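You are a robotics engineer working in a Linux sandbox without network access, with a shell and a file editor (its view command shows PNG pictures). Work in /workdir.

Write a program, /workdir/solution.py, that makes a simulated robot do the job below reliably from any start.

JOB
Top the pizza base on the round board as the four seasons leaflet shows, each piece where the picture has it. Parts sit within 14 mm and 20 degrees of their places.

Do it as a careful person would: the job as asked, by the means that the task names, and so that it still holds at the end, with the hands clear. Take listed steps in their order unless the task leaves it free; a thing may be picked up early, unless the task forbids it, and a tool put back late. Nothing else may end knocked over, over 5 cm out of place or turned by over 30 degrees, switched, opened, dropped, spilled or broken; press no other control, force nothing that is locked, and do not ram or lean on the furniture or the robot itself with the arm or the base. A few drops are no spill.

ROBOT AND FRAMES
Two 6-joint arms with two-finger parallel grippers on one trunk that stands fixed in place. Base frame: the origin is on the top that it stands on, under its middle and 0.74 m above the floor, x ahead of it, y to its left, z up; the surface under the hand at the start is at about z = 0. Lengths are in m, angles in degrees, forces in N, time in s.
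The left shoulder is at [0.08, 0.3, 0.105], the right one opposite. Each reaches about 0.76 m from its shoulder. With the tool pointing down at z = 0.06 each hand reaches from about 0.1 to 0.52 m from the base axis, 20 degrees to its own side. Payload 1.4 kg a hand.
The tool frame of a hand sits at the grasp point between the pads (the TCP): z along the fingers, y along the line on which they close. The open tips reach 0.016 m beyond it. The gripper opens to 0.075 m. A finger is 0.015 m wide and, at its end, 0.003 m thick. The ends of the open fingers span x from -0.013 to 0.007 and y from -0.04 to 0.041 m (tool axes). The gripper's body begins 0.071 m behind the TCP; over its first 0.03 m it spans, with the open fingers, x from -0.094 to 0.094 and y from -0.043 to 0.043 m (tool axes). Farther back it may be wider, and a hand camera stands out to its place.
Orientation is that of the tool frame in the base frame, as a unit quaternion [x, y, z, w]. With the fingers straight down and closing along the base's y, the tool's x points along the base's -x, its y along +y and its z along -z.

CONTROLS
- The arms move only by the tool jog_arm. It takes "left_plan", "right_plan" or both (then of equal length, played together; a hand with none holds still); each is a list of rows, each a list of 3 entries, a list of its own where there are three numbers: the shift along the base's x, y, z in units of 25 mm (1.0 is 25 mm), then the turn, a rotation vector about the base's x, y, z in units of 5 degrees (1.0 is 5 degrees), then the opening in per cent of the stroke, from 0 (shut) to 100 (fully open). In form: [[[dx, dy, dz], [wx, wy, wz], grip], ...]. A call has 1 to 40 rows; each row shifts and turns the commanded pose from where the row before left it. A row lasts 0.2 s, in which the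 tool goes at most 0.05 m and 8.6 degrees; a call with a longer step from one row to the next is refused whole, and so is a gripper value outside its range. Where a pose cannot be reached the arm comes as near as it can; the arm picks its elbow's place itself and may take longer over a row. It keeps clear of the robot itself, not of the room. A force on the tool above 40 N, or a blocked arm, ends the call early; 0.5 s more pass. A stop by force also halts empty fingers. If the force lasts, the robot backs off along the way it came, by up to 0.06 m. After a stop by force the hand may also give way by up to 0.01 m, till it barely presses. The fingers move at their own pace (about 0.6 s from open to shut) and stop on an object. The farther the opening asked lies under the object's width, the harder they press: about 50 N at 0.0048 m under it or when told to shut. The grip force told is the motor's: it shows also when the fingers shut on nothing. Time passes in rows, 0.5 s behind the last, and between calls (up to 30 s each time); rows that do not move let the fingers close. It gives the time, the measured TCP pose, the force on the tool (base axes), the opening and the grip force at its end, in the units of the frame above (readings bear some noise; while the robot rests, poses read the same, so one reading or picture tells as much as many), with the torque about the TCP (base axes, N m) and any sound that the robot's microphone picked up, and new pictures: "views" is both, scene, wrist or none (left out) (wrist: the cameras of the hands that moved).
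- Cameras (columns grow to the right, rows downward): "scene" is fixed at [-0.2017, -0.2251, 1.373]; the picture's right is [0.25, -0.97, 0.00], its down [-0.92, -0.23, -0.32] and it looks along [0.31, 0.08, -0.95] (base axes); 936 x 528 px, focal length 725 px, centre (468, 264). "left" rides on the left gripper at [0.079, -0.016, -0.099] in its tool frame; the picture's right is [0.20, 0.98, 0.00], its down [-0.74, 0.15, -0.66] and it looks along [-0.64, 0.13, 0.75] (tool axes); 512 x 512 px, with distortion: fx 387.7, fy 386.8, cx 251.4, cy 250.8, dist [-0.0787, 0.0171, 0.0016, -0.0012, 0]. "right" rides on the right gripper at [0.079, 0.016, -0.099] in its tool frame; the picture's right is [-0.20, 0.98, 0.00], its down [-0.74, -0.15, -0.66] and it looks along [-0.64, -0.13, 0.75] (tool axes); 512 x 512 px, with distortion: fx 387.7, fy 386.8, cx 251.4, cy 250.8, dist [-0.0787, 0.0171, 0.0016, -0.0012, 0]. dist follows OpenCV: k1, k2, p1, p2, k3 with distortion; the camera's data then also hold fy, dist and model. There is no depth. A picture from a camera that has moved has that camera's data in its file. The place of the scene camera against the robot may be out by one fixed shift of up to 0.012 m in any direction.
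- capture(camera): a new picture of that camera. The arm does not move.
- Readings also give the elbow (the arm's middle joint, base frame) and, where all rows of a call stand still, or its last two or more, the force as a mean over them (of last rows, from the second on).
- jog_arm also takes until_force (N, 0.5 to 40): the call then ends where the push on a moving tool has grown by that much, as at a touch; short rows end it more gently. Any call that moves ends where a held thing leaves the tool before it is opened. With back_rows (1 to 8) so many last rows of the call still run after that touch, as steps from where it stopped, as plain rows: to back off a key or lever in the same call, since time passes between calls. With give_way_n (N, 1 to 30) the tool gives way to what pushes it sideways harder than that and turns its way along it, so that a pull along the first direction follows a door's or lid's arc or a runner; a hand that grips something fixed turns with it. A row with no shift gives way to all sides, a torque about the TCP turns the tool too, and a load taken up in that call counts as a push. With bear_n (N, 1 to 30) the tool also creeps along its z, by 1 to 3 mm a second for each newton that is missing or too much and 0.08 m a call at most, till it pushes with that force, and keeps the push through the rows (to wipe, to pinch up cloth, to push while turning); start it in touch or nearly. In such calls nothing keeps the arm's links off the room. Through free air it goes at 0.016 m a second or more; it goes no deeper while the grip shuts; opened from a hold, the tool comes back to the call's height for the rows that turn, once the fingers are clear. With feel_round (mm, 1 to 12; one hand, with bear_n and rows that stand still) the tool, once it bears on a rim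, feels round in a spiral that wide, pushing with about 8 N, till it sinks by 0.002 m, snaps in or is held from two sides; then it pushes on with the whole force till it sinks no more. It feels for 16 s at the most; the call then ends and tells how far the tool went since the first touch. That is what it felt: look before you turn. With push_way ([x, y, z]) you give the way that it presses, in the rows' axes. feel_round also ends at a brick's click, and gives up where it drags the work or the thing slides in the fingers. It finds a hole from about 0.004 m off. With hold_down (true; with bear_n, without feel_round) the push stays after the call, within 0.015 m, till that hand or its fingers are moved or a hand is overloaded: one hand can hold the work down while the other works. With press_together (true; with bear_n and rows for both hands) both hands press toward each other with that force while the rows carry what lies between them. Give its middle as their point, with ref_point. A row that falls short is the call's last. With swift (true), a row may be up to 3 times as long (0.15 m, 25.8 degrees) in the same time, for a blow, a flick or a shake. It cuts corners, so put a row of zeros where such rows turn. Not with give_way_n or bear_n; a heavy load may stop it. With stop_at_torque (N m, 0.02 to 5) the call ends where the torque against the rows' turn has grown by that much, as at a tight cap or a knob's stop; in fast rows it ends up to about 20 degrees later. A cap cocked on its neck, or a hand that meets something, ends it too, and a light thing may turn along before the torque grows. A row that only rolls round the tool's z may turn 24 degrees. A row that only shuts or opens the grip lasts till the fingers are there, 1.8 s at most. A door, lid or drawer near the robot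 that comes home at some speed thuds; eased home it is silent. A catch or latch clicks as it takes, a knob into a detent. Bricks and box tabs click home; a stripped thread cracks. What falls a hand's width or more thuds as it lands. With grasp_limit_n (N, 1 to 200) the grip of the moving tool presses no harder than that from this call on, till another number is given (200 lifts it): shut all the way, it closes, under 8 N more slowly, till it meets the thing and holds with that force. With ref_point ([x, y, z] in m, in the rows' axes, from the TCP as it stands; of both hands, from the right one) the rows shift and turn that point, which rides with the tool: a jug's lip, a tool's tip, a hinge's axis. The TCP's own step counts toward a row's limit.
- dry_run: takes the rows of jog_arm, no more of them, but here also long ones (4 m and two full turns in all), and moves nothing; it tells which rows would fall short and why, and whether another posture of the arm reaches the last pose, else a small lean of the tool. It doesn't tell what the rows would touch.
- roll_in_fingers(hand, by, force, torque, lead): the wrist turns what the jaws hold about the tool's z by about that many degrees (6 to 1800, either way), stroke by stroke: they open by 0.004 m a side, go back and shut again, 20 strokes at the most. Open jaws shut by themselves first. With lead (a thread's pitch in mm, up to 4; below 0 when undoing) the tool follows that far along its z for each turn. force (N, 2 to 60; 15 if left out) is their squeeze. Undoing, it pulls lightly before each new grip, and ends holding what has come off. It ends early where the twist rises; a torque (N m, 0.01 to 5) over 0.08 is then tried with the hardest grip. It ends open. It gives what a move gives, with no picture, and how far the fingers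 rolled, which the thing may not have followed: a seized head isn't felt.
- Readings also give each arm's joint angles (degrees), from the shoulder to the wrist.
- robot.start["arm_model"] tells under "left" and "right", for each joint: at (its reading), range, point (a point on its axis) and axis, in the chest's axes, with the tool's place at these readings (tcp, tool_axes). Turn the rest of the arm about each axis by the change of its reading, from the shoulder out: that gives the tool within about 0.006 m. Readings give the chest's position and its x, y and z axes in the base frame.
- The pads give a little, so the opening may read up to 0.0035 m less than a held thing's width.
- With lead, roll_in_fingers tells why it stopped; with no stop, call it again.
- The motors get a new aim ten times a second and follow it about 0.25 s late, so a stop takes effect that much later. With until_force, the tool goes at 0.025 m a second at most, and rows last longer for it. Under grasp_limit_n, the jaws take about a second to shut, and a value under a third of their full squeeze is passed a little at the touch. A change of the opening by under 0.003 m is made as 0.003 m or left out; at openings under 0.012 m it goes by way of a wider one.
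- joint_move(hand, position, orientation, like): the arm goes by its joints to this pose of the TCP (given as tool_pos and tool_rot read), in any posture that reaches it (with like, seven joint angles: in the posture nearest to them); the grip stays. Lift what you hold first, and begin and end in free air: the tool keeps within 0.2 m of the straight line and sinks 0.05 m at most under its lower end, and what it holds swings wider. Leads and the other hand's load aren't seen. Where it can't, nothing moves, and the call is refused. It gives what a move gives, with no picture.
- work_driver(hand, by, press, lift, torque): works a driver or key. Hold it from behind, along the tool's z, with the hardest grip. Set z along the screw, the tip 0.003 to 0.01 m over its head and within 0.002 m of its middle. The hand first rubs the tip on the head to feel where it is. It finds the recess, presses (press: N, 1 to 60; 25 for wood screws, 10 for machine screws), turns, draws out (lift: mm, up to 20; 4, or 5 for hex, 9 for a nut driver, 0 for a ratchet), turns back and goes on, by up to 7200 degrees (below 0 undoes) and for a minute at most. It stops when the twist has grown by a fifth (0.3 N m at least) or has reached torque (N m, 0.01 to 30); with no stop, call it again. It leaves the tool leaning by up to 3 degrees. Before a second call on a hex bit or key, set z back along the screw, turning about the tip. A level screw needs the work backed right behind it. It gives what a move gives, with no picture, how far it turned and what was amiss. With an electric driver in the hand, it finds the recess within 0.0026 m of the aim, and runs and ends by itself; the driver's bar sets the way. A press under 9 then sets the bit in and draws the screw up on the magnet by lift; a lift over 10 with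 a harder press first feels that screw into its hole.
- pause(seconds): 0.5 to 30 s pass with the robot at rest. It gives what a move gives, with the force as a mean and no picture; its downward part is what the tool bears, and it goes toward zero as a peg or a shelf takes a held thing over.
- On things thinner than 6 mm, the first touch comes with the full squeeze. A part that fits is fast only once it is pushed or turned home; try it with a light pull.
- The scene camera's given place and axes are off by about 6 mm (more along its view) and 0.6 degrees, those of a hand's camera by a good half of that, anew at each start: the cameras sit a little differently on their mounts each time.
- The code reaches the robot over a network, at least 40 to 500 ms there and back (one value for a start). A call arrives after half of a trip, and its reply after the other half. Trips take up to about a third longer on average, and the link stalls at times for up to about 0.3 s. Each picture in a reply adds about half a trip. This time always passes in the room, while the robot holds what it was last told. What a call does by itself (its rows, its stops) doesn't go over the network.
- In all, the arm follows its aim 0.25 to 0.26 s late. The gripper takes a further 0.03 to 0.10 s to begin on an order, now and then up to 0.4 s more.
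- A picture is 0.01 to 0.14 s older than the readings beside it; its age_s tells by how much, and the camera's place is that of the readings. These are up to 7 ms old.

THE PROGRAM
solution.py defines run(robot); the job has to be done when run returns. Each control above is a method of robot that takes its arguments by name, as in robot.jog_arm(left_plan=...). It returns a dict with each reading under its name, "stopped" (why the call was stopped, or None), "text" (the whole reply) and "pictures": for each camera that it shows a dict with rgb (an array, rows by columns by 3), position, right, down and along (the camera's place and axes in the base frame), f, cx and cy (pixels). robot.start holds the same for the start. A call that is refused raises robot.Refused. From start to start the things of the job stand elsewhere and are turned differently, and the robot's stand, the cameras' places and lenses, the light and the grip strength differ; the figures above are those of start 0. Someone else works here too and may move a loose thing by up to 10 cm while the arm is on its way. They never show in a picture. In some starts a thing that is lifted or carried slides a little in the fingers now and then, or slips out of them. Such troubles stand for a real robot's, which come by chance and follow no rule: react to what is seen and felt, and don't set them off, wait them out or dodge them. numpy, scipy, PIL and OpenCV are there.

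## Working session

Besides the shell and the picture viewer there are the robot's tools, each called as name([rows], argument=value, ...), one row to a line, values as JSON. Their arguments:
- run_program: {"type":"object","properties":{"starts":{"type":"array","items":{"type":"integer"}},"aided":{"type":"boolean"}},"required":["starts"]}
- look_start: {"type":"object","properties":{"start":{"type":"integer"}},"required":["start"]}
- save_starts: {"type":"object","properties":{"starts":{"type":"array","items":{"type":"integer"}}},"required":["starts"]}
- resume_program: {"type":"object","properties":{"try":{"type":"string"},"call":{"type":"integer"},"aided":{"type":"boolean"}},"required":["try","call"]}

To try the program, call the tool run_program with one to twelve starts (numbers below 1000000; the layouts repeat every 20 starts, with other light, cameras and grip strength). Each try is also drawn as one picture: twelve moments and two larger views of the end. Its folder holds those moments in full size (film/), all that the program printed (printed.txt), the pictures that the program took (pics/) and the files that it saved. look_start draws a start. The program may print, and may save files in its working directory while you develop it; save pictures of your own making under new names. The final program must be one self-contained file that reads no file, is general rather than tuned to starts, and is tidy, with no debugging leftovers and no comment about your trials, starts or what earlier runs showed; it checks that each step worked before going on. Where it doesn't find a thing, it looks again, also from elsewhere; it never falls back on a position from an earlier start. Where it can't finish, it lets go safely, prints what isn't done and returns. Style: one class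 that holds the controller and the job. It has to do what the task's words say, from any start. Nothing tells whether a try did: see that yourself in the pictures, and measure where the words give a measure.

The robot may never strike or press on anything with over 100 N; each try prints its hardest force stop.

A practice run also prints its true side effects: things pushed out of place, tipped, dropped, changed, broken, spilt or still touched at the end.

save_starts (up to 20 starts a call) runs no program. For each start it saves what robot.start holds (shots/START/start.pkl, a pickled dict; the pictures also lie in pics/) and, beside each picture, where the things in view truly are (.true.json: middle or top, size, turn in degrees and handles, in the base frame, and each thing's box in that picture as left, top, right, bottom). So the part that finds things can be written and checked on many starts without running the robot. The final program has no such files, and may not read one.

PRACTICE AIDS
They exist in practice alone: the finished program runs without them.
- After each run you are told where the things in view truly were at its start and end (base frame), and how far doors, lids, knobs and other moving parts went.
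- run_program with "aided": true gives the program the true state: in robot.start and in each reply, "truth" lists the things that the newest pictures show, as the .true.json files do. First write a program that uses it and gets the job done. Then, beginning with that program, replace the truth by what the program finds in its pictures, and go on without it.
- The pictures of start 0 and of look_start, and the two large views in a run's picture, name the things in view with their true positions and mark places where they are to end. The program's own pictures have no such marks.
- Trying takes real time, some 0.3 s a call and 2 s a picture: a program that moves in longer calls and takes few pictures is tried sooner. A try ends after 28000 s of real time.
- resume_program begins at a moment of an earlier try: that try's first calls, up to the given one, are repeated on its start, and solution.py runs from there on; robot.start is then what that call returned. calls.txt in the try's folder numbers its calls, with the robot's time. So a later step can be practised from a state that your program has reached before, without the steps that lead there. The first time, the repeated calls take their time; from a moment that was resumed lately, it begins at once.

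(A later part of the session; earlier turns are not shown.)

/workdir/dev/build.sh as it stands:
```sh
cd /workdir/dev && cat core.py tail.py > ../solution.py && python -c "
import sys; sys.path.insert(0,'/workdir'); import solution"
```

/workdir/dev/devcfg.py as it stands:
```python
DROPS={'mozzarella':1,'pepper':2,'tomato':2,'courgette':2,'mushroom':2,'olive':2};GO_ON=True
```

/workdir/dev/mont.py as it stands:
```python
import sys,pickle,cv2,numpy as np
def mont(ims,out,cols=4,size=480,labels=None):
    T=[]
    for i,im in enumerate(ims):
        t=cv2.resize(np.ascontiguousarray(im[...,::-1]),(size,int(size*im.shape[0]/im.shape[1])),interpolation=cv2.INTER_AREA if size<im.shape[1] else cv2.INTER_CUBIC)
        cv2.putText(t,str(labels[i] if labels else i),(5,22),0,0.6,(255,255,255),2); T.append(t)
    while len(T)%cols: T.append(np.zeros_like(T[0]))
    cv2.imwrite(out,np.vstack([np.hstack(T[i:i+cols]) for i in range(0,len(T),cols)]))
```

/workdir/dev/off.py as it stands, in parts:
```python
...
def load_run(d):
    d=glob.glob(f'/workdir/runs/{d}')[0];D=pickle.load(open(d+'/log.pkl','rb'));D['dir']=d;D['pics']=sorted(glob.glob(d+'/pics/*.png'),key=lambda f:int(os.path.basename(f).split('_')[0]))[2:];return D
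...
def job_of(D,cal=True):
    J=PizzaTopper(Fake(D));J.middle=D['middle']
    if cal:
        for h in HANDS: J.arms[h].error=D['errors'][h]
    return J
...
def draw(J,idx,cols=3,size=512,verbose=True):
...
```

```bash
cd /workdir/dev; for s in 8 12; do tail -n +4 ../runs/024_start$s/dev.txt | grep -v STOPPED | cut -c1-230 | head -75; echo; done
```

```text
73   DROP at [ 341.7 -184.3   72.7]
74 [61] g34.7/2.3x2 mozzarella right  [ 188. -351.] 0.7 [  5. -52.  47.] -> tilt mozzarel 180 [ 334. -180.   13.]
97 [75] g34.7/4.5x2 mozzarella right  [ 326. -182.] 3.4 [10. 84. 48.] -> mozz [4.2 4.6] 1.06 tilt mozzarel 180 [343.   2.  31.]
107   DROP at [365.  275.6  71.3]
108 [98] g12.7/2.4x1 pepper left  [258. 370.] 3.5 [10. 90.  0.] -> tilt mozzarel 180 [343.   2.  31.]
108   SEARCH pepper
114   SEARCHED True
116   FORGET pepper [348.1 311.7]
116   FORGET pepper [348.1 311.7]
116   PICK FAILED 0.0279
116 [115]  pepper left  [348. 312.] 3.2 [10. 65.  0.] -> tilt mozzarel 180 [343.   2.  31.]
126   DROP at [418.2 111.5  73.9]
127 [117] g12.7/3.8x1 pepper left  [340. 333.] 3.1 [10. 67.  0.] -> tilt mozzarel 180 [343.   2.  31.]
148 [128] g12.7/4.1x2 pepper left  [258. 254.] 3.9 [ 10. -90.  -0.] -> pepp [4.4 1. ] 1.16 tilt mozzarel 180 [343.   2.  31.]
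167 [149] g12.7/4.1x2 pepper left  [204. 371.] 3.2 [ 15.  90. -90.] -> pepp [-0.2 -0.2] 1.13 tilt mozzarel 180 [343.   2.  31.]
187 [168] g12.7/5.1x2 pepper left  [203. 255.] 2.8 [  0. -90.   0.] -> pepp [0.5 0.6] 1.17 tilt mozzarel 180 [343.   2.  31.]
202   PICK FAILED 0.0195
202 [188] g19.5/0.1x3 pepper left  [400. 163.] 21.3 [  0.   1. -90.] -> tilt mozzarel 180 [343.   2.  31.]
225 [203] g12.7/3.3x2 pepper left  [399. 164.] 14.4 [  0.   1. -89.] -> pepp [-0.6 -4.5] 1.16 tilt mozzarel 180 [343.   2.  31.]
239   DROP at [436.6 227.9  74.1]
240 [226] g30.4/3.2x2 tomato left  [418. 387.] 1.5 [  5.  14. -54.] -> tilt mozzarel 180 [343.   2.  31.]
250   DROP at [388.8  68.9  71.9]
251 [241] g30.7/2.2x1 tomato left  [418. 312.] 2.5 [  5. -43. -54.] -> tilt mozzarel 180 [343.   2.  31.] tilt tomato h 18 [414. 114.  37.]
265   PICK FAILED 0.0381
265 [252] g38.1/0.2x3 tomato left  [415. 112.] 26.0 [ 25. -43.  42.] -> tilt mozzarel 180 [342.   1.  31.] tilt tomato h 172 [435. 163.   9.]
268   FORGET tomato [416.6 104. ]
268   FORGET tomato [416.6 104. ]
268   PICK FAILED 0.0462
268 [266]  tomato left  [418. 104.] 32.8 [ 15. -44.  10.] -> tilt mozzarel 180 [342.   1.  31.] tilt tomato h 172 [435. 163.   9.]
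284 [269] g31.0/4.5x1 tomato left  [418. 237.] 1.1 [  5. -25. -40.] -> toma [1.7 1.2] 1.06 tilt mozzarel 180 [342.   1.  31.] tilt tomato h 172 [435. 163.   9.]
302 [285] g30.4/3.2x1 tomato left  [441. 286.] 2.4 [10. -2. 10.] -> toma [-0.3  0. ] 1.12 tilt mozzarel 180 [342.   1.  30.] tilt tomato h 172 [435. 163.   9.]
319 [303] g31.0/2.8x1 tomato left  [430. 159.] 4.3 [  0.  54. -93.] -> toma [ 1.5 -7.4] 1.05 tilt mozzarel 180 [342.   1.  31.] tilt tomato h 172 [385.  91.  27.]
329   DROP at [387.8 -73.1  73.2]
330 [320] g30.7/5.5x1 courgette right  [ 370. -445.] 1.0 [  5. -25.  54.] -> tilt mozzarel 180 [342.   1.  31.] tilt tomato h 172 [385.  91.  27.] tilt courgett 180 [ 442. -162.    8.]
330   SEARCH courgette
332   SEARCHED True
341   DROP at [ 412.9 -204.1   73.1]
342 [333] g31.0/2.6x1 courgette right  [ 377. -371.] 0.5 [  5. -13.  39.] -> tilt mozzarel 180 [342.   1.  31.] tilt tomato h 172 [385.  91.  27.] tilt courgett 22 [ 423. -257.   17.] tilt courgett 180 [ 442. -162.    8.]
360 [343] g31.0/4.1x1 courgette right  [ 385. -295.] 0.8 [ 5. 16. 39.] -> cour [0.4 0.6] 1.13 tilt mozzarel 180 [342.   1.  30.] tilt tomato h 172 [385.  91.  27.] tilt courgett 22 [ 423. -257.   17.] tilt courgett 180 [ 442. -162
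377 [361] g32.5/10.9x1 courgette right  [ 418. -261.] 2.3 [ 10.   6. -11.] -> cour [-1.5  5.9] 1.18 tilt mozzarel 180 [342.   1.  30.] tilt tomato h 172 [385.  91.  27.] tilt courgett 180 [ 442. -162.    8.]
395 [378] g31.0/2.3x1 courgette right  [ 431. -167.] 4.3 [  0. -55. 107.] -> cour [-1.8  5.8] 1.07 tilt mozzarel 180 [342.   1.  30.] tilt tomato h 172 [385.  91.  27.] tilt courgett 180 [385. -88.  25.]
395   SEARCH mushroom
436   SEARCHED True
445   DROP at [320.4  91.6  70.7]
446 [437] g31.3/3.7x1 mushroom left  [332. 310.] 1.0 [  5.   2. -48.] -> tilt mozzarel 180 [342.   1.  30.] tilt tomato h 172 [385.  91.  27.] tilt courgett 180 [385. -88.  25.] tilt mushroom 125 [352. 175.  15.]
446   SEARCH mushroom
514   SEARCHED True
529   PICK FAILED 0.0391
529 [515] g39.1/0.0x3 mushroom left  [350. 179.] 4.6 [ 10. -98. -48.] -> tilt mozzarel 180 [342.   1.  30.] tilt tomato h 172 [385.  91.  27.] tilt courgett 180 [385. -88.  25.] tilt mushroom 150 [356. 170.  12.]
544   PICK FAILED 0.0381
544 [530] g38.1/0.1x3 mushroom left  [350. 179.] 4.6 [ 10. -98. -48.] -> tilt mozzarel 180 [342.   1.  30.] tilt tomato h 172 [385.  91.  27.] tilt courgett 180 [385. -88.  25.] tilt mushroom 150 [356. 170.  12.]
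559   PICK FAILED 0.0391
559 [545] g39.1/0.0x3 mushroom left  [350. 179.] 4.6 [ 10. -98. -48.] -> tilt mozzarel 180 [342.   1.  30.] tilt tomato h 172 [385.  91.  27.] tilt courgett 180 [385. -88.  25.] tilt mushroom 149 [354. 170.  12.]
575   PICK FAILED 0.0391
575 [560] g39.1/0.0x3 mushroom left  [350. 179.] 4.6 [ 10. -98. -48.] -> tilt mozzarel 180 [342.   1.  30.] tilt tomato h 172 [385.  91.  27.] tilt courgett 180 [385. -88.  25.] tilt mushroom 150 [354. 170.  12.]
591   PICK FAILED 0.0387
591 [576] g38.7/0.0x3 mushroom left  [350. 179.] 4.6 [ 10. -98. -48.] -> tilt mozzarel 180 [342.   1.  30.] tilt tomato h 172 [385.  91.  27.] tilt courgett 180 [385. -88.  25.] tilt mushroom 163 [354. 169.  11.]
594   PICK FAILED 0.0468
594 [592]  mushroom left  [350. 179.] 4.6 [ 10. -98. -48.] -> tilt mozzarel 180 [342.   1.  30.] tilt tomato h 172 [385.  91.  27.] tilt courgett 180 [385. -88.  25.] tilt mushroom 163 [354. 169.  11.]
605   DROP at [324.  115.1  71.9]
606 [595] g31.3/2.6x1 mushroom left  [338. 238.] 1.1 [  5. -13. -48.] -> tilt mozzarel 180 [342.   1.  30.] tilt tomato h 172 [385.  91.  27.] tilt courgett 180 [385. -88.  25.] tilt mushroom 167 [354. 169.  11.] tilt mushroom 13 
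606   SEARCH mushroom
784   SEARCHED False
806 [785] g31.0/3.6x2 mushroom left  [341. 388.] 0.8 [  0.  17. -40.] -> mush [ 1.1 -1.2] 1.23 tilt mozzarel 180 [342.   1.  30.] tilt tomato h 172 [385.  91.  27.] tilt courgett 180 [385. -88.  25.] tilt mushroom 168 [354. 169.  
808   FORGET mushroom [344.4 145.9]
808   FORGET mushroom [344.4 145.9]
808   PICK FAILED 0.0471
808 [807]  mushroom left  [344. 146.] 31.5 [  0. -28. -58.] -> tilt mozzarel 180 [342.   1.  30.] tilt tomato h 172 [385.  91.  27.] tilt courgett 180 [385. -88.  25.] tilt mushroom 168 [354. 169.  11.] tilt mushroom 12 [347. 175.
808   GAVE UP mushroom
821   DROP at [292.1 -41.8  72. ]
822 [809] g19.8/4.4x2 olive right  [ 275. -390.] 0.8 [  5. -23.  48.] -> tilt mozzarel 180 [342.   1.  30.] tilt tomato h 172 [385.  91.  27.] tilt courgett 180 [385. -88.  25.] tilt mushroom 168 [354. 169.  11.] tilt mushroom 12 
838 [823] g20.5/4.7x1 olive right  [275. -96.] 6.4 [ 0. 58. 93.] -> oliv [ 1.6 -1.7] 1.02 tilt mozzarel 180 [342.   1.  30.] tilt tomato h 172 [385.  91.  27.] tilt courgett 180 [385. -88.  25.] tilt mushroom 168 [354. 169.  11.] 
847   DROP at [ 351.6 -313.6   73.3]
848 [839] g20.1/2.5x1 olive right  [ 270. -448.] 0.8 [  5. -35.  48.] -> tilt mozzarel 180 [342.   1.  30.] tilt tomato h 172 [385.  91.  27.] tilt courgett 180 [385. -88.  25.] tilt mushroom 168 [354. 169.  11.] tilt mushroom 12 
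865 [849] g19.8/4.7x1 olive right  [ 332. -363.] 0.8 [  5. -13.  48.] -> oliv [0.1 2. ] 1.08 tilt mozzarel 180 [342.   1.  30.] tilt tomato h 172 [385.  91.  27.] tilt courgett 180 [385. -88.  25.] tilt mushroom 168 [354. 169.  11

72   DROP at [ 340.9 -289.    72.5]
73 [60] g35.1/3.3x2 mozzarella right  [ 216. -416.] 0.2 [  5. -37.  41.] -> tilt mozzarel 180 [ 372. -332.   17.]
73   SEARCH mozzarella
75   SEARCHED True
94 [76] g34.8/3.3x2 mozzarella right  [ 372. -338.] 0.5 [ 5. -7. 41.] -> mozz [-0.4 -1.1] 1.10 tilt mozzarel 180 [339. -54.  31.]
104   DROP at [343.  247.6  71.1]
105 [95] g12.6/2.2x1 pepper left  [267. 318.] 6.6 [20. 89. -0.] -> tilt mozzarel 180 [339. -54.  31.]
117   DROP at [378.  197.4  72.8]
118 [106] g12.6/3.8x2 pepper left  [313. 288.] 8.1 [20. 76. -0.] -> tilt mozzarel 180 [339. -54.  31.] tilt yellow p 180 [376. 237.  10.]
118   SEARCH pepper
120   SEARCHED True
138 [121] g12.9/2.7x1 pepper left  [378. 232.] 7.4 [20. 63. -0.] -> pepp [3.2 0.3] 1.12 tilt mozzarel 180 [339. -54.  31.] tilt yellow p 180 [416. -49.  24.]
158 [139] g12.6/3.9x2 pepper left  [212. 318.] 6.8 [ 20.  90. -90.] -> pepp [0.1 0.9] 1.10 tilt mozzarel 180 [339. -54.  31.] tilt yellow p 180 [416. -49.  24.]
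177 [159] g12.6/4.2x2 pepper left  [211. 202.] 2.7 [  5. -90.   0.] -> pepp [1.9 0.3] 1.15 tilt mozzarel 180 [339. -54.  31.] tilt yellow p 180 [416. -49.  24.]
197 [178] g12.6/4.5x2 pepper left  [266. 204.] 2.3 [  5. -90. -90.] -> pepp [ 0.5 -1.2] 1.13 tilt mozzarel 180 [339. -54.  31.] tilt yellow p 180 [416. -49.  24.]
206   DROP at [443.6 164.9  71.9]
207 [198] g31.2/2.7x1 tomato left  [426. 333.] 1.1 [ 10.   5. -44.] -> tilt mozzarel 180 [339. -54.  31.] tilt yellow p 180 [416. -49.  24.]
216   DROP at [378.5 -11.3  73.8]
217 [208] g30.6/2.9x1 tomato left  [427. 259.] 1.6 [ 10. -36. -44.] -> toma [4.7 7. ] 1.07 tilt mozzarel 180 [339. -54.  31.] tilt yellow p 180 [416. -49.  24.]
238 [218] g30.6/2.4x2 tomato right  [388.  -5.] 1.4 [10. 42. 42.] -> toma [3.2 0.5] 1.06 tilt mozzarel 180 [339. -54.  31.] tilt yellow p 180 [416. -49.  24.]
256 [239] g31.2/2.7x1 tomato left  [426. 185.] 5.2 [20. 28.  5.] -> toma [1.2 0.9] 1.00 tilt mozzarel 180 [339. -54.  31.] tilt yellow p 180 [416. -49.  24.]
273 [257] g30.9/3.7x1 tomato left  [449. 216.] 3.0 [ 10. -12. -99.] -> toma [ 1.5 -0.1] 1.09 tilt mozzarel 180 [339. -54.  31.] tilt yellow p 180 [416. -49.  24.]
276   FORGET courgette [ 404.7 -414.4]
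276   FORGET courgette [ 404.7 -414.4]
276   PICK FAILED 0.0456
276 [274]  courgette right  [ 405. -414.] 1.0 [  5. -18.  47.] -> tilt mozzarel 180 [339. -54.  31.] tilt yellow p 180 [416. -49.  24.]
276   SEARCH courgette
280   SEARCHED True
290   DROP at [ 388.3 -128.1   72. ]
291 [281] g31.2/2.7x1 courgette right  [ 346. -382.] 1.0 [  5. -16.  47.] ->
291   SEARCH courgette
293   SEARCHED True
302   DROP at [ 406.9 -181.4   71.5]
303 [294] g30.6/3.3x1 courgette right  [ 405. -341.] 0.5 [ 5. -7. 47.] -> tilt mozzarel 180 [339. -54.  31.] tilt yellow p 180 [416. -49.  24.] tilt courgett 180 [ 422. -225.    8.]
303   SEARCH courgette
477   SEARCHED False
494 [478] g31.2/2.7x1 courgette right  [ 405. -491.] 0.5 [  5. -29.  47.] -> cour [ 0.1 -1.6] 1.13 tilt mozzarel 180 [339. -54.  31.] tilt yellow p 180 [416. -49.  24.] tilt courgett 180 [ 422. -225.    8.]
512 [495] g31.2/5.9x1 courgette right  [ 426. -237.] 3.3 [  0. -20. 100.] -> cour [2.8 5.1] 0.93 tilt mozzarel 180 [339. -54.  30.] tilt yellow p 180 [416. -49.  24.] tilt courgett 180 [ 389. -147.   25.]
512   GAVE UP courgette
522   DROP at [323.5  38.5  72.9]
523 [513] g31.5/2.9x1 mushroom left  [347. 260.] 1.1 [  5.  -8. -53.] -> tilt mozzarel 180 [339. -54.  30.] tilt yellow p 180 [416. -49.  24.] tilt courgett 180 [ 389. -147.   25.] tilt mushroom 117 [356. 124.  15.]
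523   SEARCH mushroom
692   SEARCHED False
702   DROP at [374.6 218.6  72.3]
703 [693] g31.5/2.6x1 mushroom left  [347. 335.] 1.0 [  5.   7. -53.] -> tilt mozzarel 180 [339. -54.  30.] tilt yellow p 180 [416. -49.  24.] tilt courgett 180 [ 389. -147.   25.] tilt mushroom 117 [356. 124.  15.]
720 [704] g31.8/2.3x1 mushroom left  [374. 260.] 1.0 [  5.  -7. -53.] -> mush [ 1.4 -1.3] 1.21 tilt mozzarel 180 [339. -54.  30.] tilt yellow p 180 [416. -49.  24.] tilt courgett 180 [ 389. -147.   25.] tilt mushroom 117 [356. 124
736 [721] g31.5/3.0x1 mushroom left  [346. 184.] 0.7 [  5. -22. -63.] -> mush [0.2 0.1] 1.22 tilt mozzarel 180 [339. -54.  30.] tilt yellow p 180 [416. -49.  24.] tilt courgett 180 [ 389. -147.   25.] tilt mushroom 117 [356. 124. 
736   GAVE UP mushroom
748   DROP at [ 337.9 -142.9   73.7]
749 [737] g19.8/3.8x1 olive right  [ 307. -503.] 0.8 [  5. -39.  55.] -> tilt mozzarel 180 [339. -54.  30.] tilt yellow p 180 [416. -49.  24.] tilt courgett 180 [ 389. -147.   25.] tilt mushroom 117 [356. 124.  15.]
749   SEARCH olive
761   SEARCHED True
770   DROP at [302.4 -95.2  74.3]
771 [762] g19.8/4.1x1 olive right  [ 306. -386.] 0.9 [  5. -19.  55.] -> oliv [  9.9 -21.7] 1.03 tilt mozzarel 180 [339. -54.  30.] tilt yellow p 180 [416. -49.  24.] tilt courgett 180 [ 389. -147.   25.] tilt mushroom 117 [356. 1
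788 [772] g20.1/2.5x1 olive right  [ 314. -114.] 3.4 [  5.   6. 100.] -> oliv [ 1.3 -1.5] 0.99 tilt mozzarel 180 [339. -54.  30.] tilt yellow p 180 [416. -49.  24.] tilt courgett 180 [ 389. -147.   25.] tilt mushroom 117 [356. 124
804 [789] g20.1/4.4x1 olive right  [ 306. -444.] 0.7 [  0. -30.  76.] -> oliv [ 2.  -0.3] 1.02 tilt mozzarel 180 [339. -54.  30.] tilt yellow p 180 [416. -49.  24.] tilt courgett 180 [ 389. -147.   25.] tilt mushroom 117 [356. 124
823 [805] g18.9/3.4x2 olive right  [ 363. -270.] 1.1 [0. 6. 4.] -> oliv [ 1.  -0.2] 1.06 tilt mozzarel 180 [339. -54.  30.] tilt yellow p 180 [416. -49.  24.] tilt courgett 180 [ 389. -147.   25.] tilt mushroom 117 [356. 124.  15.
839 [824] g20.1/4.3x1 olive right  [ 305. -329.] 1.3 [ 5. -7. 40.] -> oliv [-0.3 -1. ] 1.07 tilt mozzarel 180 [339. -54.  30.] tilt yellow p 180 [416. -49.  24.] tilt courgett 180 [ 389. -147.   25.] tilt mushroom 117 [356. 124.  
848   SEARCH courgette
1023   SEARCHED False
1044 [1024] g30.9/4.3x2 courgette right  [ 392. -135.] 4.2 [  5.  71. -50.] -> cour [ 0.3 -3.2] 0.93 tilt mozzarel 180 [339. -54.  30.] tilt yellow p 180 [417. -49.  24.] tilt courgett 180 [ 383. -133.   25.] tilt mushroom 117 [35
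1044   GAVE UP courgette
1044   SEARCH mushroom
1158   FORGET courgette [ 387.2 -150.8]
1204   SEARCHED False
1204   GAVE UP mushroom
1213   SEARCH courgette
1385   SEARCHED False
1385   GAVE UP courgette
1385   SEARCH mushroom
1544   SEARCHED False
1544   GAVE UP mushroom
1553 END ['courgette', 'mushroom'] [340.9 -55.6] 0.1 15 cpu 261
```

```bash
cd /workdir/dev; echo "DROPS={};GO_ON=True" > devcfg.py; sh build.sh; cat > x.py <<'E'
from off import *
D=load_run('024_start12');J=job_of(D);L=D['log']
for i in (289,290,291,293,295,303,305,494,512):
    print(i,L[i][0],[(t['centre'],t.get('tilt')) for t in L[i][2].get('truth',[]) if 'cour' in t['name']])
draw(J,[291,293,303,305,494,512],3,420)
E
python x.py
```

```text
289 jog_arm [([0.41, -0.334, 0.012], 0), ([0.351, -0.375, 0.06], 0), ([0.412, -0.484, 0.012], 0)]
290 jog_arm []
291 capture []
293 capture []
295 capture []
303 capture [([0.42, -0.229, 0.023], 0), ([0.422, -0.225, 0.008], 180), ([0.412, -0.484, 0.012], 0)]
305 capture [([0.42, -0.229, 0.023], 0), ([0.422, -0.225, 0.008], 180), ([0.412, -0.484, 0.012], 0)]
494 capture [([0.42, -0.229, 0.023], 0), ([0.422, -0.225, 0.008], 180), ([0.384, -0.093, 0.026], 0)]
512 capture [([0.389, -0.147, 0.04], 0), ([0.389, -0.147, 0.025], 180), ([0.384, -0.093, 0.025], 0)]
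291 pepp[ 340. -129.]1.11 toma[387.  39.]1.07? mozz[338. -54.]1.06 toma[384. -13.]0.96 toma[ 542. -167.]0.72? mozz[518. -68.]0.68? toma[ 612. -168.]0.66?
293 cour[ 415. -230.]1.13 pepp[ 341. -130.]1.13 mush[345. -48.]1.05 toma[388.  37.]1.01 toma[385. -15.]0.90 pepp[416. -57.]0.74?
303 cour[ 426. -237.]0.98 pepp[417. -54.]0.97? toma[ 607. -118.]0.76?
305 pepp[ 341. -130.]1.11 toma[436. -10.]0.99? pepp[415. -55.]0.97 cour[ 429. -237.]0.91 toma[ 545. -168.]0.72?
494 cour[383. -99.]1.13 mozz[339. -54.]1.12 pepp[ 341. -129.]1.10? pepp[341.  16.]1.08? toma[388.  38.]1.08? pepp[421. -54.]0.87? toma[ 544. -144.]0.68? toma[ 601. -135.]0.66?
512 pepp[ 340. -130.]1.09? toma[388.  37.]0.99 pepp[340.  30.]0.97? cour[ 383. -100.]0.97 cour[ 388. -142.]0.93 toma[385. -15.]0.92 toma[ 432. -121.]0.69? toma[246. -23.]0.67?
```

run_program(starts=[14,15,16,17,19,20,21,22,23,24,25,26], aided=true)

```text
start 14: the program ran to its end; ended at 646 s after 405 calls; force stops 0; side effects: none; picture: runs/025_start14/film.png
truly, at the start (base frame, m): mozzarella ball middle [0.274, -0.365, 0.017], turned -89.0 degrees; yellow pepper strip middle [0.26, 0.373, 0.01], turned -90.0 degrees; yellow pepper strip middle [0.26, 0.257, 0.01], turned -90.0 degrees; yellow pepper strip middle [0.315, 0.373, 0.01], turned -90.0 degrees; yellow pepper strip middle [0.315, 0.257, 0.01], turned -90.0 degrees; tomato half middle [0.475, 0.39, 0.014], turned -90.0 degrees; tomato half middle [0.475, 0.315, 0.014], turned -90.0 degrees; tomato half middle [0.475, 0.24, 0.014], turned -90.0 degrees; courgette round middle [0.463, -0.288, 0.012], turned -89.0 degrees; courgette round middle [0.464, -0.363, 0.012], turned -89.0 degrees; courgette round middle [0.465, -0.438, 0.012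], turned -89.0 degrees; mushroom cap middle [0.395, 0.39, 0.013], turned -90.0 degrees; mushroom cap middle [0.395, 0.315, 0.013], turned -90.0 degrees; mushroom cap middle [0.395, 0.24, 0.013], turned -90.0 degrees; black olive middle [0.363, -0.277, 0.015], turned -89.0 degrees; black olive middle [0.364, -0.335, 0.015], turned -89.0 degrees
truly, at the end (base frame, m): mozzarella ball middle [0.391, -0.001, 0.031], turned -30.0 degrees; yellow pepper strip middle [0.394, -0.08, 0.024], turned 90.0 degrees; yellow pepper strip middle [0.316, -0.002, 0.024], turned 0.0 degrees; yellow pepper strip middle [0.468, -0.002, 0.024], turned -180.0 degrees; yellow pepper strip middle [0.392, 0.075, 0.024], turned -90.0 degrees; tomato half middle [0.433, 0.041, 0.028], turned -154.0 degrees; tomato half middle [0.485, 0.046, 0.028], turned -79.0 degrees; tomato half middle [0.438, 0.091, 0.028], turned 173.0 degrees; courgette round middle [0.438, -0.092, 0.026], turned -2.0 degrees; courgette round middle [0.435, -0.043, 0.026], turned -30.0 degrees; courgette round middle [0.486, -0.047, 0.026], turned -84.0 degrees; mushroom cap middle [0.297, 0.046, 0.027], turned -138.0 degrees; mushroom cap middle [0.349, 0.04, 0.027], turned -135.0 degrees; mushroom cap middle [0.345, 0.092, 0.027], turned -129.0 degrees; black olive middle [0.358, -0.08, 0.029], turned -87.0 degrees; black olive middle [0.315, -0.081, 0.029], turned -41.0 degrees
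The pizza is topped.

start 15: the program ran to its end; ended at 699 s after 418 calls; force stops 0; side effects: none; picture: runs/025_start15/film.png
truly, at the start (base frame, m): mozzarella ball middle [0.259, -0.449, 0.017], turned -86.0 degrees; yellow pepper strip middle [0.26, 0.273, 0.01], turned -90.0 degrees; yellow pepper strip middle [0.26, 0.157, 0.01], turned -90.0 degrees; yellow pepper strip middle [0.315, 0.273, 0.01], turned -90.0 degrees; yellow pepper strip middle [0.315, 0.157, 0.01], turned -90.0 degrees; tomato half middle [0.475, 0.29, 0.014], turned -90.0 degrees; tomato half middle [0.475, 0.215, 0.014], turned -90.0 degrees; tomato half middle [0.475, 0.14, 0.014], turned -90.0 degrees; courgette round middle [0.444, -0.363, 0.012], turned -86.0 degrees; courgette round middle [0.449, -0.437, 0.012], turned -86.0 degrees; courgette round middle [0.453, -0.512, 0.012], turned -86.0 degrees; mushroom cap middle [0.395, 0.29, 0.013], turned -90.0 degrees; mushroom cap middle [0.395, 0.215, 0.013], turned -90.0 degrees; mushroom cap middle [0.395, 0.14, 0.013], turned -90.0 degrees; black olive middle [0.343, -0.357, 0.015], turned -86.0 degrees; black olive middle [0.347, -0.415, 0.015], turned -86.0 degrees
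truly, at the end (base frame, m): mozzarella ball middle [0.39, -0.103, 0.031], turned -31.0 degrees; yellow pepper strip middle [0.316, -0.101, 0.024], turned 1.0 degrees; yellow pepper strip middle [0.393, -0.178, 0.024], turned -90.0 degrees; yellow pepper strip middle [0.393, -0.023, 0.024], turned -90.0 degrees; yellow pepper strip middle [0.47, -0.104, 0.024], turned 180.0 degrees; tomato half middle [0.435, -0.058, 0.028], turned -132.0 degrees; tomato half middle [0.486, -0.058, 0.028], turned -150.0 degrees; tomato half middle [0.439, -0.009, 0.028], turned -154.0 degrees; courgette round middle [0.441, -0.196, 0.026], turned -123.0 degrees; courgette round middle [0.435, -0.145, 0.026], turned -30.0 degrees; courgette round middle [0.486, -0.149, 0.026], turned -69.0 degrees; mushroom cap middle [0.297, -0.055, 0.027], turned -114.0 degrees; mushroom cap middle [0.35, -0.059, 0.027], turned -126.0 degrees; mushroom cap middle [0.346, -0.006, 0.027], turned -126.0 degrees; black olive middle [0.356, -0.181, 0.029], turned -69.0 degrees; black olive middle [0.315, -0.181, 0.029], turned -25.0 degrees
The pizza is topped.

start 16: the program ran to its end; ended at 665 s after 406 calls; force stops 0; side effects: none; picture: runs/025_start16/film.png
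truly, at the start (base frame, m): mozzarella ball middle [0.242, -0.358, 0.017], turned -83.0 degrees; yellow pepper strip middle [0.258, 0.374, 0.01], turned -90.0 degrees; yellow pepper strip middle [0.258, 0.258, 0.01], turned -90.0 degrees; yellow pepper strip middle [0.313, 0.374, 0.01], turned -90.0 degrees; yellow pepper strip middle [0.313, 0.258, 0.01], turned -90.0 degrees; tomato half middle [0.473, 0.391, 0.014], turned -90.0 degrees; tomato half middle [0.473, 0.316, 0.014], turned -90.0 degrees; tomato half middle [0.473, 0.241, 0.014], turned -90.0 degrees; courgette round middle [0.421, -0.26, 0.012], turned -83.0 degrees; courgette round middle [0.43, -0.335, 0.012], turned -83.0 degrees; courgette round middle [0.439, -0.409, 0.012], turned -83.0 degrees; mushroom cap middle [0.393, 0.391, 0.013], turned -90.0 degrees; mushroom cap middle [0.393, 0.316, 0.013], turned -90.0 degrees; mushroom cap middle [0.393, 0.241, 0.013], turned -90.0 degrees; black olive middle [0.321, -0.26, 0.015], turned -83.0 degrees; black olive middle [0.328, -0.318, 0.015], turned -83.0 degrees
truly, at the end (base frame, m): mozzarella ball middle [0.393, 0.0, 0.031], turned -6.0 degrees; yellow pepper strip middle [0.393, -0.077, 0.024], turned 89.0 degrees; yellow pepper strip middle [0.317, 0.001, 0.024], turned -1.0 degrees; yellow pepper strip middle [0.469, -0.001, 0.024], turned 179.0 degrees; yellow pepper strip middle [0.395, 0.076, 0.024], turned -91.0 degrees; tomato half middle [0.486, 0.045, 0.028], turned -90.0 degrees; tomato half middle [0.434, 0.042, 0.028], turned -174.0 degrees; tomato half middle [0.441, 0.094, 0.028], turned -171.0 degrees; courgette round middle [0.437, -0.094, 0.026], turned 0.0 degrees; courgette round middle [0.435, -0.043, 0.026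], turned -29.0 degrees; courgette round middle [0.485, -0.046, 0.026], turned -81.0 degrees; mushroom cap middle [0.299, 0.047, 0.027], turned -139.0 degrees; mushroom cap middle [0.347, 0.094, 0.027], turned -160.0 degrees; mushroom cap middle [0.351, 0.041, 0.027], turned -156.0 degrees; black olive middle [0.313, -0.077, 0.029], turned -51.0 degrees; black olive middle [0.356, -0.077, 0.029], turned -71.0 degrees
The pizza is topped.

start 17: the program ran to its end; ended at 736 s after 399 calls; force stops 0; side effects: none; picture: runs/025_start17/film.png
truly, at the start (base frame, m): mozzarella ball middle [0.203, -0.354, 0.017], turned -95.0 degrees; yellow pepper strip middle [0.21, 0.373, 0.01], turned -90.0 degrees; yellow pepper strip middle [0.21, 0.257, 0.01], turned -90.0 degrees; yellow pepper strip middle [0.265, 0.373, 0.01], turned -90.0 degrees; yellow pepper strip middle [0.265, 0.257, 0.01], turned -90.0 degrees; tomato half middle [0.425, 0.39, 0.014], turned -90.0 degrees; tomato half middle [0.425, 0.315, 0.014], turned -90.0 degrees; tomato half middle [0.425, 0.24, 0.014], turned -90.0 degrees; courgette round middle [0.399, -0.297, 0.012], turned -95.0 degrees; courgette round middle [0.392, -0.372, 0.012], turned -95.0 degrees; courgette round middle [0.385, -0.447, 0.012], turned -95.0 degrees; mushroom cap middle [0.345, 0.39, 0.013], turned -90.0 degrees; mushroom cap middle [0.345, 0.315, 0.013], turned -90.0 degrees; mushroom cap middle [0.345, 0.24, 0.013], turned -90.0 degrees; black olive middle [0.301, -0.276, 0.015], turned -95.0 degrees; black olive middle [0.296, -0.334, 0.015], turned -95.0 degrees
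truly, at the end (base frame, m): mozzarella ball middle [0.34, -0.002, 0.031], turned 3.0 degrees; yellow pepper strip middle [0.341, -0.077, 0.024], turned 91.0 degrees; yellow pepper strip middle [0.264, -0.001, 0.024], turned 0.0 degrees; yellow pepper strip middle [0.417, -0.001, 0.024], turned 180.0 degrees; yellow pepper strip middle [0.341, 0.076, 0.024], turned -90.0 degrees; tomato half middle [0.383, 0.041, 0.028], turned -144.0 degrees; tomato half middle [0.435, 0.045, 0.028], turned -82.0 degrees; tomato half middle [0.386, 0.092, 0.028], turned -173.0 degrees; courgette round middle [0.385, -0.092, 0.026], turned -2.0 degrees; courgette round middle [0.437, -0.048, 0.026], turned -90.0 degrees; courgette round middle [0.382, -0.043, 0.026], turned -17.0 degrees; mushroom cap middle [0.298, 0.042, 0.027], turned -141.0 degrees; black olive middle [0.305, -0.078, 0.029], turned -89.0 degrees; black olive middle [0.265, -0.077, 0.029], turned -32.0 degrees; black olive middle [0.305, -0.036, 0.029], turned -10.0 degrees; black olive middle [0.262, -0.033, 0.029], turned 23.0 degrees
The pizza is topped.

start 19: the program ran to its end; ended at 720 s after 413 calls; force stops 0; side effects: none; picture: runs/025_start19/film.png
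truly, at the start (base frame, m): mozzarella ball middle [0.245, -0.466, 0.017], turned -97.0 degrees; yellow pepper strip middle [0.26, 0.223, 0.01], turned -90.0 degrees; yellow pepper strip middle [0.26, 0.107, 0.01], turned -90.0 degrees; yellow pepper strip middle [0.315, 0.223, 0.01], turned -90.0 degrees; yellow pepper strip middle [0.315, 0.107, 0.01], turned -90.0 degrees; tomato half middle [0.475, 0.24, 0.014], turned -90.0 degrees; tomato half middle [0.475, 0.165, 0.014], turned -90.0 degrees; tomato half middle [0.475, 0.09, 0.014], turned -90.0 degrees; courgette round middle [0.443, -0.415, 0.012], turned -97.0 degrees; courgette round middle [0.434, -0.489, 0.012], turned -97.0 degrees; courgette round middle [0.425, -0.564, 0.012], turned -97.0 degrees; mushroom cap middle [0.395, 0.24, 0.013], turned -90.0 degrees; mushroom cap middle [0.395, 0.165, 0.013], turned -90.0 degrees; mushroom cap middle [0.395, 0.09, 0.013], turned -90.0 degrees; black olive middle [0.345, -0.391, 0.015], turned -97.0 degrees; black olive middle [0.338, -0.448, 0.015], turned -97.0 degrees
truly, at the end (base frame, m): mozzarella ball middle [0.391, -0.151, 0.031], turned -30.0 degrees; yellow pepper strip middle [0.315, -0.15, 0.024], turned 0.0 degrees; yellow pepper strip middle [0.391, -0.227, 0.024], turned -90.0 degrees; yellow pepper strip middle [0.393, -0.075, 0.024], turned -90.0 degrees; yellow pepper strip middle [0.467, -0.151, 0.024], turned 180.0 degrees; tomato half middle [0.437, -0.11, 0.028], turned -129.0 degrees; tomato half middle [0.484, -0.108, 0.028], turned -156.0 degrees; tomato half middle [0.438, -0.061, 0.028], turned -151.0 degrees; courgette round middle [0.439, -0.243, 0.026], turned -131.0 degrees; courgette round middle [0.488, -0.197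, 0.026], turned -86.0 degrees; courgette round middle [0.436, -0.193, 0.026], turned -14.0 degrees; mushroom cap middle [0.298, -0.104, 0.027], turned -109.0 degrees; mushroom cap middle [0.349, -0.108, 0.027], turned -123.0 degrees; mushroom cap middle [0.346, -0.058, 0.027], turned -124.0 degrees; black olive middle [0.358, -0.229, 0.029], turned -80.0 degrees; black olive middle [0.315, -0.228, 0.029], turned -26.0 degrees
The pizza is topped.

start 20: the program ran to its end; ended at 619 s after 392 calls; force stops 0; side effects: none; picture: runs/025_start20/film.png
truly, at the start (base frame, m): mozzarella ball middle [0.199, -0.42, 0.017], turned -91.0 degrees; yellow pepper strip middle [0.21, 0.273, 0.01], turned -90.0 degrees; yellow pepper strip middle [0.265, 0.273, 0.01], turned -90.0 degrees; yellow pepper strip middle [0.265, 0.157, 0.01], turned -90.0 degrees; tomato half middle [0.425, 0.29, 0.014], turned -90.0 degrees; tomato half middle [0.425, 0.215, 0.014], turned -90.0 degrees; tomato half middle [0.425, 0.14, 0.014], turned -90.0 degrees; courgette round middle [0.39, -0.347, 0.012], turned -91.0 degrees; courgette round middle [0.389, -0.422, 0.012], turned -91.0 degrees; courgette round middle [0.388, -0.497, 0.012], turned -91.0 degrees; mushroom cap middle [0.345, 0.29, 0.013], turned -90.0 degrees; mushroom cap middle [0.345, 0.215, 0.013], turned -90.0 degrees; black olive middle [0.29, -0.334, 0.015], turned -91.0 degrees; black olive middle [0.29, -0.392, 0.015], turned -91.0 degrees; black olive middle [0.289, -0.45, 0.015], turned -91.0 degrees; black olive middle [0.288, -0.508, 0.015], turned -91.0 degrees
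truly, at the end (base frame, m): mozzarella ball middle [0.342, -0.1, 0.031], turned -2.0 degrees; yellow pepper strip middle [0.266, -0.103, 0.024], turned 1.0 degrees; yellow pepper strip middle [0.343, -0.176, 0.024], turned -90.0 degrees; yellow pepper strip middle [0.342, -0.025, 0.024], turned -89.0 degrees; yellow pepper strip middle [0.417, -0.1, 0.024], turned -180.0 degrees; tomato half middle [0.386, -0.06, 0.028], turned -136.0 degrees; tomato half middle [0.437, -0.054, 0.028], turned -89.0 degrees; tomato half middle [0.388, -0.009, 0.028], turned -155.0 degrees; courgette round middle [0.389, -0.193, 0.026], turned -124.0 degrees; courgette round middle [0.386, -0.143, 0.026], turned -30.0 degrees; courgette round middle [0.437, -0.146, 0.026], turned -82.0 degrees; mushroom cap middle [0.249, -0.057, 0.027], turned -119.0 degrees; mushroom cap middle [0.3, -0.06, 0.027], turned -115.0 degrees; mushroom cap middle [0.296, -0.008, 0.027], turned -128.0 degrees; black olive middle [0.307, -0.18, 0.029], turned -71.0 degrees; black olive middle [0.267, -0.178, 0.029], turned -17.0 degrees
The pizza is topped.

start 21: the program ran to its end; ended at 687 s after 405 calls; force stops 0; side effects: none; picture: runs/025_start21/film.png
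truly, at the start (base frame, m): mozzarella ball middle [0.202, -0.347, 0.017], turned -91.0 degrees; yellow pepper strip middle [0.21, 0.373, 0.01], turned -90.0 degrees; yellow pepper strip middle [0.21, 0.257, 0.01], turned -90.0 degrees; yellow pepper strip middle [0.265, 0.373, 0.01], turned -90.0 degrees; yellow pepper strip middle [0.265, 0.257, 0.01], turned -90.0 degrees; tomato half middle [0.425, 0.39, 0.014], turned -90.0 degrees; tomato half middle [0.425, 0.315, 0.014], turned -90.0 degrees; tomato half middle [0.425, 0.24, 0.014], turned -90.0 degrees; courgette round middle [0.394, -0.276, 0.012], turned -91.0 degrees; courgette round middle [0.392, -0.351, 0.012], turned -91.0 degrees; courgette round middle [0.391, -0.426, 0.012], turned -91.0 degrees; mushroom cap middle [0.345, 0.39, 0.013], turned -90.0 degrees; mushroom cap middle [0.345, 0.315, 0.013], turned -90.0 degrees; mushroom cap middle [0.345, 0.24, 0.013], turned -90.0 degrees; black olive middle [0.294, -0.262, 0.015], turned -91.0 degrees; black olive middle [0.293, -0.32, 0.015], turned -91.0 degrees
truly, at the end (base frame, m): mozzarella ball middle [0.342, -0.001, 0.031], turned 4.0 degrees; yellow pepper strip middle [0.342, -0.075, 0.024], turned 90.0 degrees; yellow pepper strip middle [0.268, 0.001, 0.024], turned 0.0 degrees; yellow pepper strip middle [0.418, 0.002, 0.024], turned 180.0 degrees; yellow pepper strip middle [0.342, 0.076, 0.024], turned 90.0 degrees; tomato half middle [0.385, 0.043, 0.028], turned -143.0 degrees; tomato half middle [0.437, 0.046, 0.028], turned -81.0 degrees; tomato half middle [0.387, 0.094, 0.028], turned 172.0 degrees; courgette round middle [0.388, -0.091, 0.026], turned -4.0 degrees; courgette round middle [0.386, -0.041, 0.026],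 turned -29.0 degrees; courgette round middle [0.436, -0.047, 0.026], turned -82.0 degrees; mushroom cap middle [0.249, 0.046, 0.027], turned -146.0 degrees; mushroom cap middle [0.301, 0.042, 0.027], turned -140.0 degrees; black olive middle [0.307, -0.077, 0.029], turned -90.0 degrees; black olive middle [0.265, -0.077, 0.029], turned -39.0 degrees; black olive middle [0.307, -0.036, 0.029], turned -26.0 degrees
The pizza is topped.

start 22: the program ran to its end; ended at 621 s after 399 calls; force stops 0; side effects: none; picture: runs/025_start22/film.png
truly, at the start (base frame, m): mozzarella ball middle [0.202, -0.433, 0.017], turned -99.0 degrees; yellow pepper strip middle [0.21, 0.273, 0.01], turned -90.0 degrees; yellow pepper strip middle [0.265, 0.273, 0.01], turned -90.0 degrees; yellow pepper strip middle [0.265, 0.157, 0.01], turned -90.0 degrees; tomato half middle [0.425, 0.29, 0.014], turned -90.0 degrees; tomato half middle [0.425, 0.215, 0.014], turned -90.0 degrees; tomato half middle [0.425, 0.14, 0.014], turned -90.0 degrees; courgette round middle [0.401, -0.389, 0.012], turned -99.0 degrees; courgette round middle [0.389, -0.463, 0.012], turned -99.0 degrees; courgette round middle [0.378, -0.537, 0.012], turned -99.0 degrees; mushroom cap middle [0.345, 0.29, 0.013], turned -90.0 degrees; mushroom cap middle [0.345, 0.215, 0.013], turned -90.0 degrees; mushroom cap middle [0.345, 0.14, 0.013], turned -90.0 degrees; black olive middle [0.304, -0.361, 0.015], turned -99.0 degrees; black olive middle [0.295, -0.419, 0.015], turned -99.0 degrees; black olive middle [0.286, -0.476, 0.015], turned -99.0 degrees
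truly, at the end (base frame, m): mozzarella ball middle [0.342, -0.1, 0.031], turned -22.0 degrees; yellow pepper strip middle [0.265, -0.102, 0.024], turned 0.0 degrees; yellow pepper strip middle [0.342, -0.179, 0.024], turned -90.0 degrees; yellow pepper strip middle [0.341, -0.024, 0.024], turned -90.0 degrees; yellow pepper strip middle [0.413, -0.102, 0.024], turned -180.0 degrees; tomato half middle [0.384, -0.057, 0.028], turned -136.0 degrees; tomato half middle [0.435, -0.054, 0.028], turned -75.0 degrees; tomato half middle [0.388, -0.007, 0.028], turned -155.0 degrees; courgette round middle [0.389, -0.197, 0.026], turned -127.0 degrees; courgette round middle [0.385, -0.144, 0.026], turned -18.0 degrees; courgette round middle [0.435, -0.148, 0.026], turned -85.0 degrees; mushroom cap middle [0.247, -0.054, 0.027], turned -119.0 degrees; mushroom cap middle [0.3, -0.058, 0.027], turned -114.0 degrees; mushroom cap middle [0.295, -0.006, 0.027], turned -128.0 degrees; black olive middle [0.306, -0.179, 0.029], turned -74.0 degrees; black olive middle [0.264, -0.18, 0.029], turned -43.0 degrees
The pizza is topped.

start 23: the program ran to its end; ended at 713 s after 395 calls; force stops 0; side effects: none; picture: runs/025_start23/film.png
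truly, at the start (base frame, m): mozzarella ball middle [0.2, -0.363, 0.017], turned -87.0 degrees; yellow pepper strip middle [0.21, 0.373, 0.01], turned -90.0 degrees; yellow pepper strip middle [0.21, 0.257, 0.01], turned -90.0 degrees; yellow pepper strip middle [0.265, 0.373, 0.01], turned -90.0 degrees; yellow pepper strip middle [0.265, 0.257, 0.01], turned -90.0 degrees; tomato half middle [0.425, 0.39, 0.014], turned -90.0 degrees; tomato half middle [0.425, 0.315, 0.014], turned -90.0 degrees; tomato half middle [0.425, 0.24, 0.014], turned -90.0 degrees; courgette round middle [0.387, -0.279, 0.012], turned -87.0 degrees; courgette round middle [0.39, -0.354, 0.012], turned -87.0 degrees; courgette round middle [0.393, -0.429, 0.012], turned -87.0 degrees; mushroom cap middle [0.345, 0.39, 0.013], turned -90.0 degrees; mushroom cap middle [0.345, 0.315, 0.013], turned -90.0 degrees; mushroom cap middle [0.345, 0.24, 0.013], turned -90.0 degrees; black olive middle [0.286, -0.272, 0.015], turned -87.0 degrees; black olive middle [0.289, -0.33, 0.015], turned -87.0 degrees
truly, at the end (base frame, m): mozzarella ball middle [0.342, 0.002, 0.031], turned 13.0 degrees; yellow pepper strip middle [0.341, -0.075, 0.024], turned 90.0 degrees; yellow pepper strip middle [0.266, 0.001, 0.024], turned 0.0 degrees; yellow pepper strip middle [0.416, 0.001, 0.024], turned 179.0 degrees; yellow pepper strip middle [0.342, 0.077, 0.024], turned -90.0 degrees; tomato half middle [0.384, 0.044, 0.028], turned -143.0 degrees; tomato half middle [0.434, 0.048, 0.028], turned -81.0 degrees; tomato half middle [0.387, 0.093, 0.028], turned -173.0 degrees; courgette round middle [0.387, -0.091, 0.026], turned 16.0 degrees; courgette round middle [0.383, -0.04, 0.026], turned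 -25.0 degrees; courgette round middle [0.433, -0.042, 0.026], turned -77.0 degrees; mushroom cap middle [0.299, 0.043, 0.027], turned -140.0 degrees; black olive middle [0.264, -0.076, 0.029], turned -49.0 degrees; black olive middle [0.307, -0.076, 0.029], turned -63.0 degrees; black olive middle [0.304, -0.036, 0.029], turned -21.0 degrees; black olive middle [0.264, -0.034, 0.029], turned 28.0 degrees
The pizza is topped.

start 24: the program ran to its end; ended at 651 s after 399 calls; force stops 0; side effects: none; picture: runs/025_start24/film.png
truly, at the start (base frame, m): mozzarella ball middle [0.25, -0.323, 0.017], turned -76.0 degrees; yellow pepper strip middle [0.256, 0.423, 0.01], turned -89.0 degrees; yellow pepper strip middle [0.258, 0.307, 0.01], turned -89.0 degrees; yellow pepper strip middle [0.311, 0.424, 0.01], turned -89.0 degrees; yellow pepper strip middle [0.313, 0.308, 0.01], turned -89.0 degrees; tomato half middle [0.47, 0.444, 0.014], turned -89.0 degrees; tomato half middle [0.472, 0.369, 0.014], turned -89.0 degrees; tomato half middle [0.473, 0.294, 0.014], turned -89.0 degrees; courgette round middle [0.416, -0.203, 0.012], turned -76.0 degrees; courgette round middle [0.434, -0.276, 0.012], turned -76.0 degrees; courgette round middle [0.453, -0.348, 0.012], turned -76.0 degrees; mushroom cap middle [0.39, 0.443, 0.013], turned -89.0 degrees; mushroom cap middle [0.392, 0.368, 0.013], turned -89.0 degrees; mushroom cap middle [0.393, 0.293, 0.013], turned -89.0 degrees; black olive middle [0.316, -0.216, 0.015], turned -76.0 degrees; black olive middle [0.33, -0.272, 0.015], turned -76.0 degrees
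truly, at the end (base frame, m): mozzarella ball middle [0.393, 0.048, 0.031], turned -6.0 degrees; yellow pepper strip middle [0.393, -0.025, 0.024], turned 90.0 degrees; yellow pepper strip middle [0.321, 0.05, 0.024], turned 1.0 degrees; yellow pepper strip middle [0.466, 0.049, 0.024], turned 180.0 degrees; yellow pepper strip middle [0.392, 0.125, 0.024], turned 90.0 degrees; tomato half middle [0.434, 0.092, 0.028], turned -151.0 degrees; tomato half middle [0.487, 0.097, 0.028], turned -78.0 degrees; tomato half middle [0.44, 0.143, 0.028], turned -35.0 degrees; courgette round middle [0.439, -0.042, 0.026], turned 4.0 degrees; courgette round middle [0.437, 0.007, 0.026], turned -51.0 degrees; courgette round middle [0.486, 0.002, 0.026], turned -63.0 degrees; mushroom cap middle [0.298, 0.095, 0.027], turned -137.0 degrees; mushroom cap middle [0.348, 0.093, 0.027], turned -136.0 degrees; mushroom cap middle [0.345, 0.146, 0.027], turned -146.0 degrees; black olive middle [0.317, -0.029, 0.029], turned -46.0 degrees; black olive middle [0.359, -0.029, 0.029], turned -38.0 degrees
The pizza is topped.

start 25: the program ran to its end; ended at 814 s after 449 calls; force stops 0; side effects: none; picture: runs/025_start25/film.png
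truly, at the start (base frame, m): mozzarella ball middle [0.214, -0.426, 0.017], turned -92.0 degrees; yellow pepper strip middle [0.21, 0.273, 0.01], turned -90.0 degrees; yellow pepper strip middle [0.21, 0.157, 0.01], turned -90.0 degrees; yellow pepper strip middle [0.265, 0.273, 0.01], turned -90.0 degrees; yellow pepper strip middle [0.265, 0.157, 0.01], turned -90.0 degrees; tomato half middle [0.425, 0.29, 0.014], turned -90.0 degrees; tomato half middle [0.425, 0.215, 0.014], turned -90.0 degrees; tomato half middle [0.425, 0.14, 0.014], turned -90.0 degrees; courgette round middle [0.406, -0.356, 0.012], turned -92.0 degrees; courgette round middle [0.404, -0.431, 0.012], turned -92.0 degrees; courgette round middle [0.402, -0.506, 0.012], turned -92.0 degrees; mushroom cap middle [0.345, 0.29, 0.013], turned -90.0 degrees; mushroom cap middle [0.345, 0.215, 0.013], turned -90.0 degrees; mushroom cap middle [0.345, 0.14, 0.013], turned -90.0 degrees; black olive middle [0.306, -0.341, 0.015], turned -92.0 degrees; black olive middle [0.304, -0.399, 0.015], turned -92.0 degrees
truly, at the end (base frame, m): mozzarella ball middle [0.343, -0.101, 0.031], turned -22.0 degrees; yellow pepper strip middle [0.266, -0.101, 0.024], turned 0.0 degrees; yellow pepper strip middle [0.342, -0.178, 0.024], turned -90.0 degrees; yellow pepper strip middle [0.343, -0.026, 0.024], turned -90.0 degrees; yellow pepper strip middle [0.417, -0.1, 0.024], turned 180.0 degrees; tomato half middle [0.385, -0.059, 0.028], turned -135.0 degrees; tomato half middle [0.437, -0.055, 0.028], turned -89.0 degrees; tomato half middle [0.389, -0.009, 0.028], turned -170.0 degrees; courgette round middle [0.39, -0.194, 0.026], turned -125.0 degrees; courgette round middle [0.436, -0.146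, 0.026], turned -81.0 degrees; courgette round middle [0.385, -0.143, 0.026], turned -22.0 degrees; mushroom cap middle [0.25, -0.054, 0.027], turned -118.0 degrees; mushroom cap middle [0.301, -0.059, 0.027], turned -129.0 degrees; mushroom cap middle [0.297, -0.009, 0.027], turned -128.0 degrees; black olive middle [0.263, -0.177, 0.029], turned -43.0 degrees; black olive middle [0.307, -0.138, 0.029], turned -45.0 degrees
The pizza is topped.

start 26: the program ran to its end; ended at 685 s after 404 calls; force stops 0; side effects: none; picture: runs/025_start26/film.png
truly, at the start (base frame, m): mozzarella ball middle [0.205, -0.326, 0.017], turned -93.0 degrees; yellow pepper strip middle [0.21, 0.373, 0.01], turned -90.0 degrees; yellow pepper strip middle [0.21, 0.257, 0.01], turned -90.0 degrees; yellow pepper strip middle [0.265, 0.373, 0.01], turned -90.0 degrees; yellow pepper strip middle [0.265, 0.257, 0.01], turned -90.0 degrees; tomato half middle [0.425, 0.39, 0.014], turned -90.0 degrees; tomato half middle [0.425, 0.315, 0.014], turned -90.0 degrees; tomato half middle [0.425, 0.24, 0.014], turned -90.0 degrees; courgette round middle [0.399, -0.26, 0.012], turned -93.0 degrees; courgette round middle [0.395, -0.335, 0.012], turned -93.0 degrees; courgette round middle [0.391, -0.41, 0.012], turned -93.0 degrees; mushroom cap middle [0.345, 0.39, 0.013], turned -90.0 degrees; mushroom cap middle [0.345, 0.315, 0.013], turned -90.0 degrees; mushroom cap middle [0.345, 0.24, 0.013], turned -90.0 degrees; black olive middle [0.299, -0.243, 0.015], turned -93.0 degrees; black olive middle [0.296, -0.301, 0.015], turned -93.0 degrees
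truly, at the end (base frame, m): mozzarella ball middle [0.34, -0.001, 0.03], turned -3.0 degrees; yellow pepper strip middle [0.341, -0.077, 0.024], turned 90.0 degrees; yellow pepper strip middle [0.265, 0.001, 0.024], turned 0.0 degrees; yellow pepper strip middle [0.416, -0.001, 0.024], turned 179.0 degrees; yellow pepper strip middle [0.341, 0.076, 0.024], turned -90.0 degrees; tomato half middle [0.384, 0.043, 0.028], turned -145.0 degrees; tomato half middle [0.435, 0.045, 0.028], turned -83.0 degrees; tomato half middle [0.387, 0.093, 0.028], turned -175.0 degrees; courgette round middle [0.387, -0.094, 0.025], turned -6.0 degrees; courgette round middle [0.435, -0.048, 0.025], turned -96.0 degrees; courgette round middle [0.384, -0.043, 0.025], turned -20.0 degrees; mushroom cap middle [0.299, 0.042, 0.027], turned -158.0 degrees; black olive middle [0.304, -0.08, 0.028], turned -48.0 degrees; black olive middle [0.264, -0.077, 0.028], turned -44.0 degrees; black olive middle [0.304, -0.039, 0.028], turned -29.0 degrees; black olive middle [0.262, -0.038, 0.028], turned 20.0 degrees
The pizza is topped.
```

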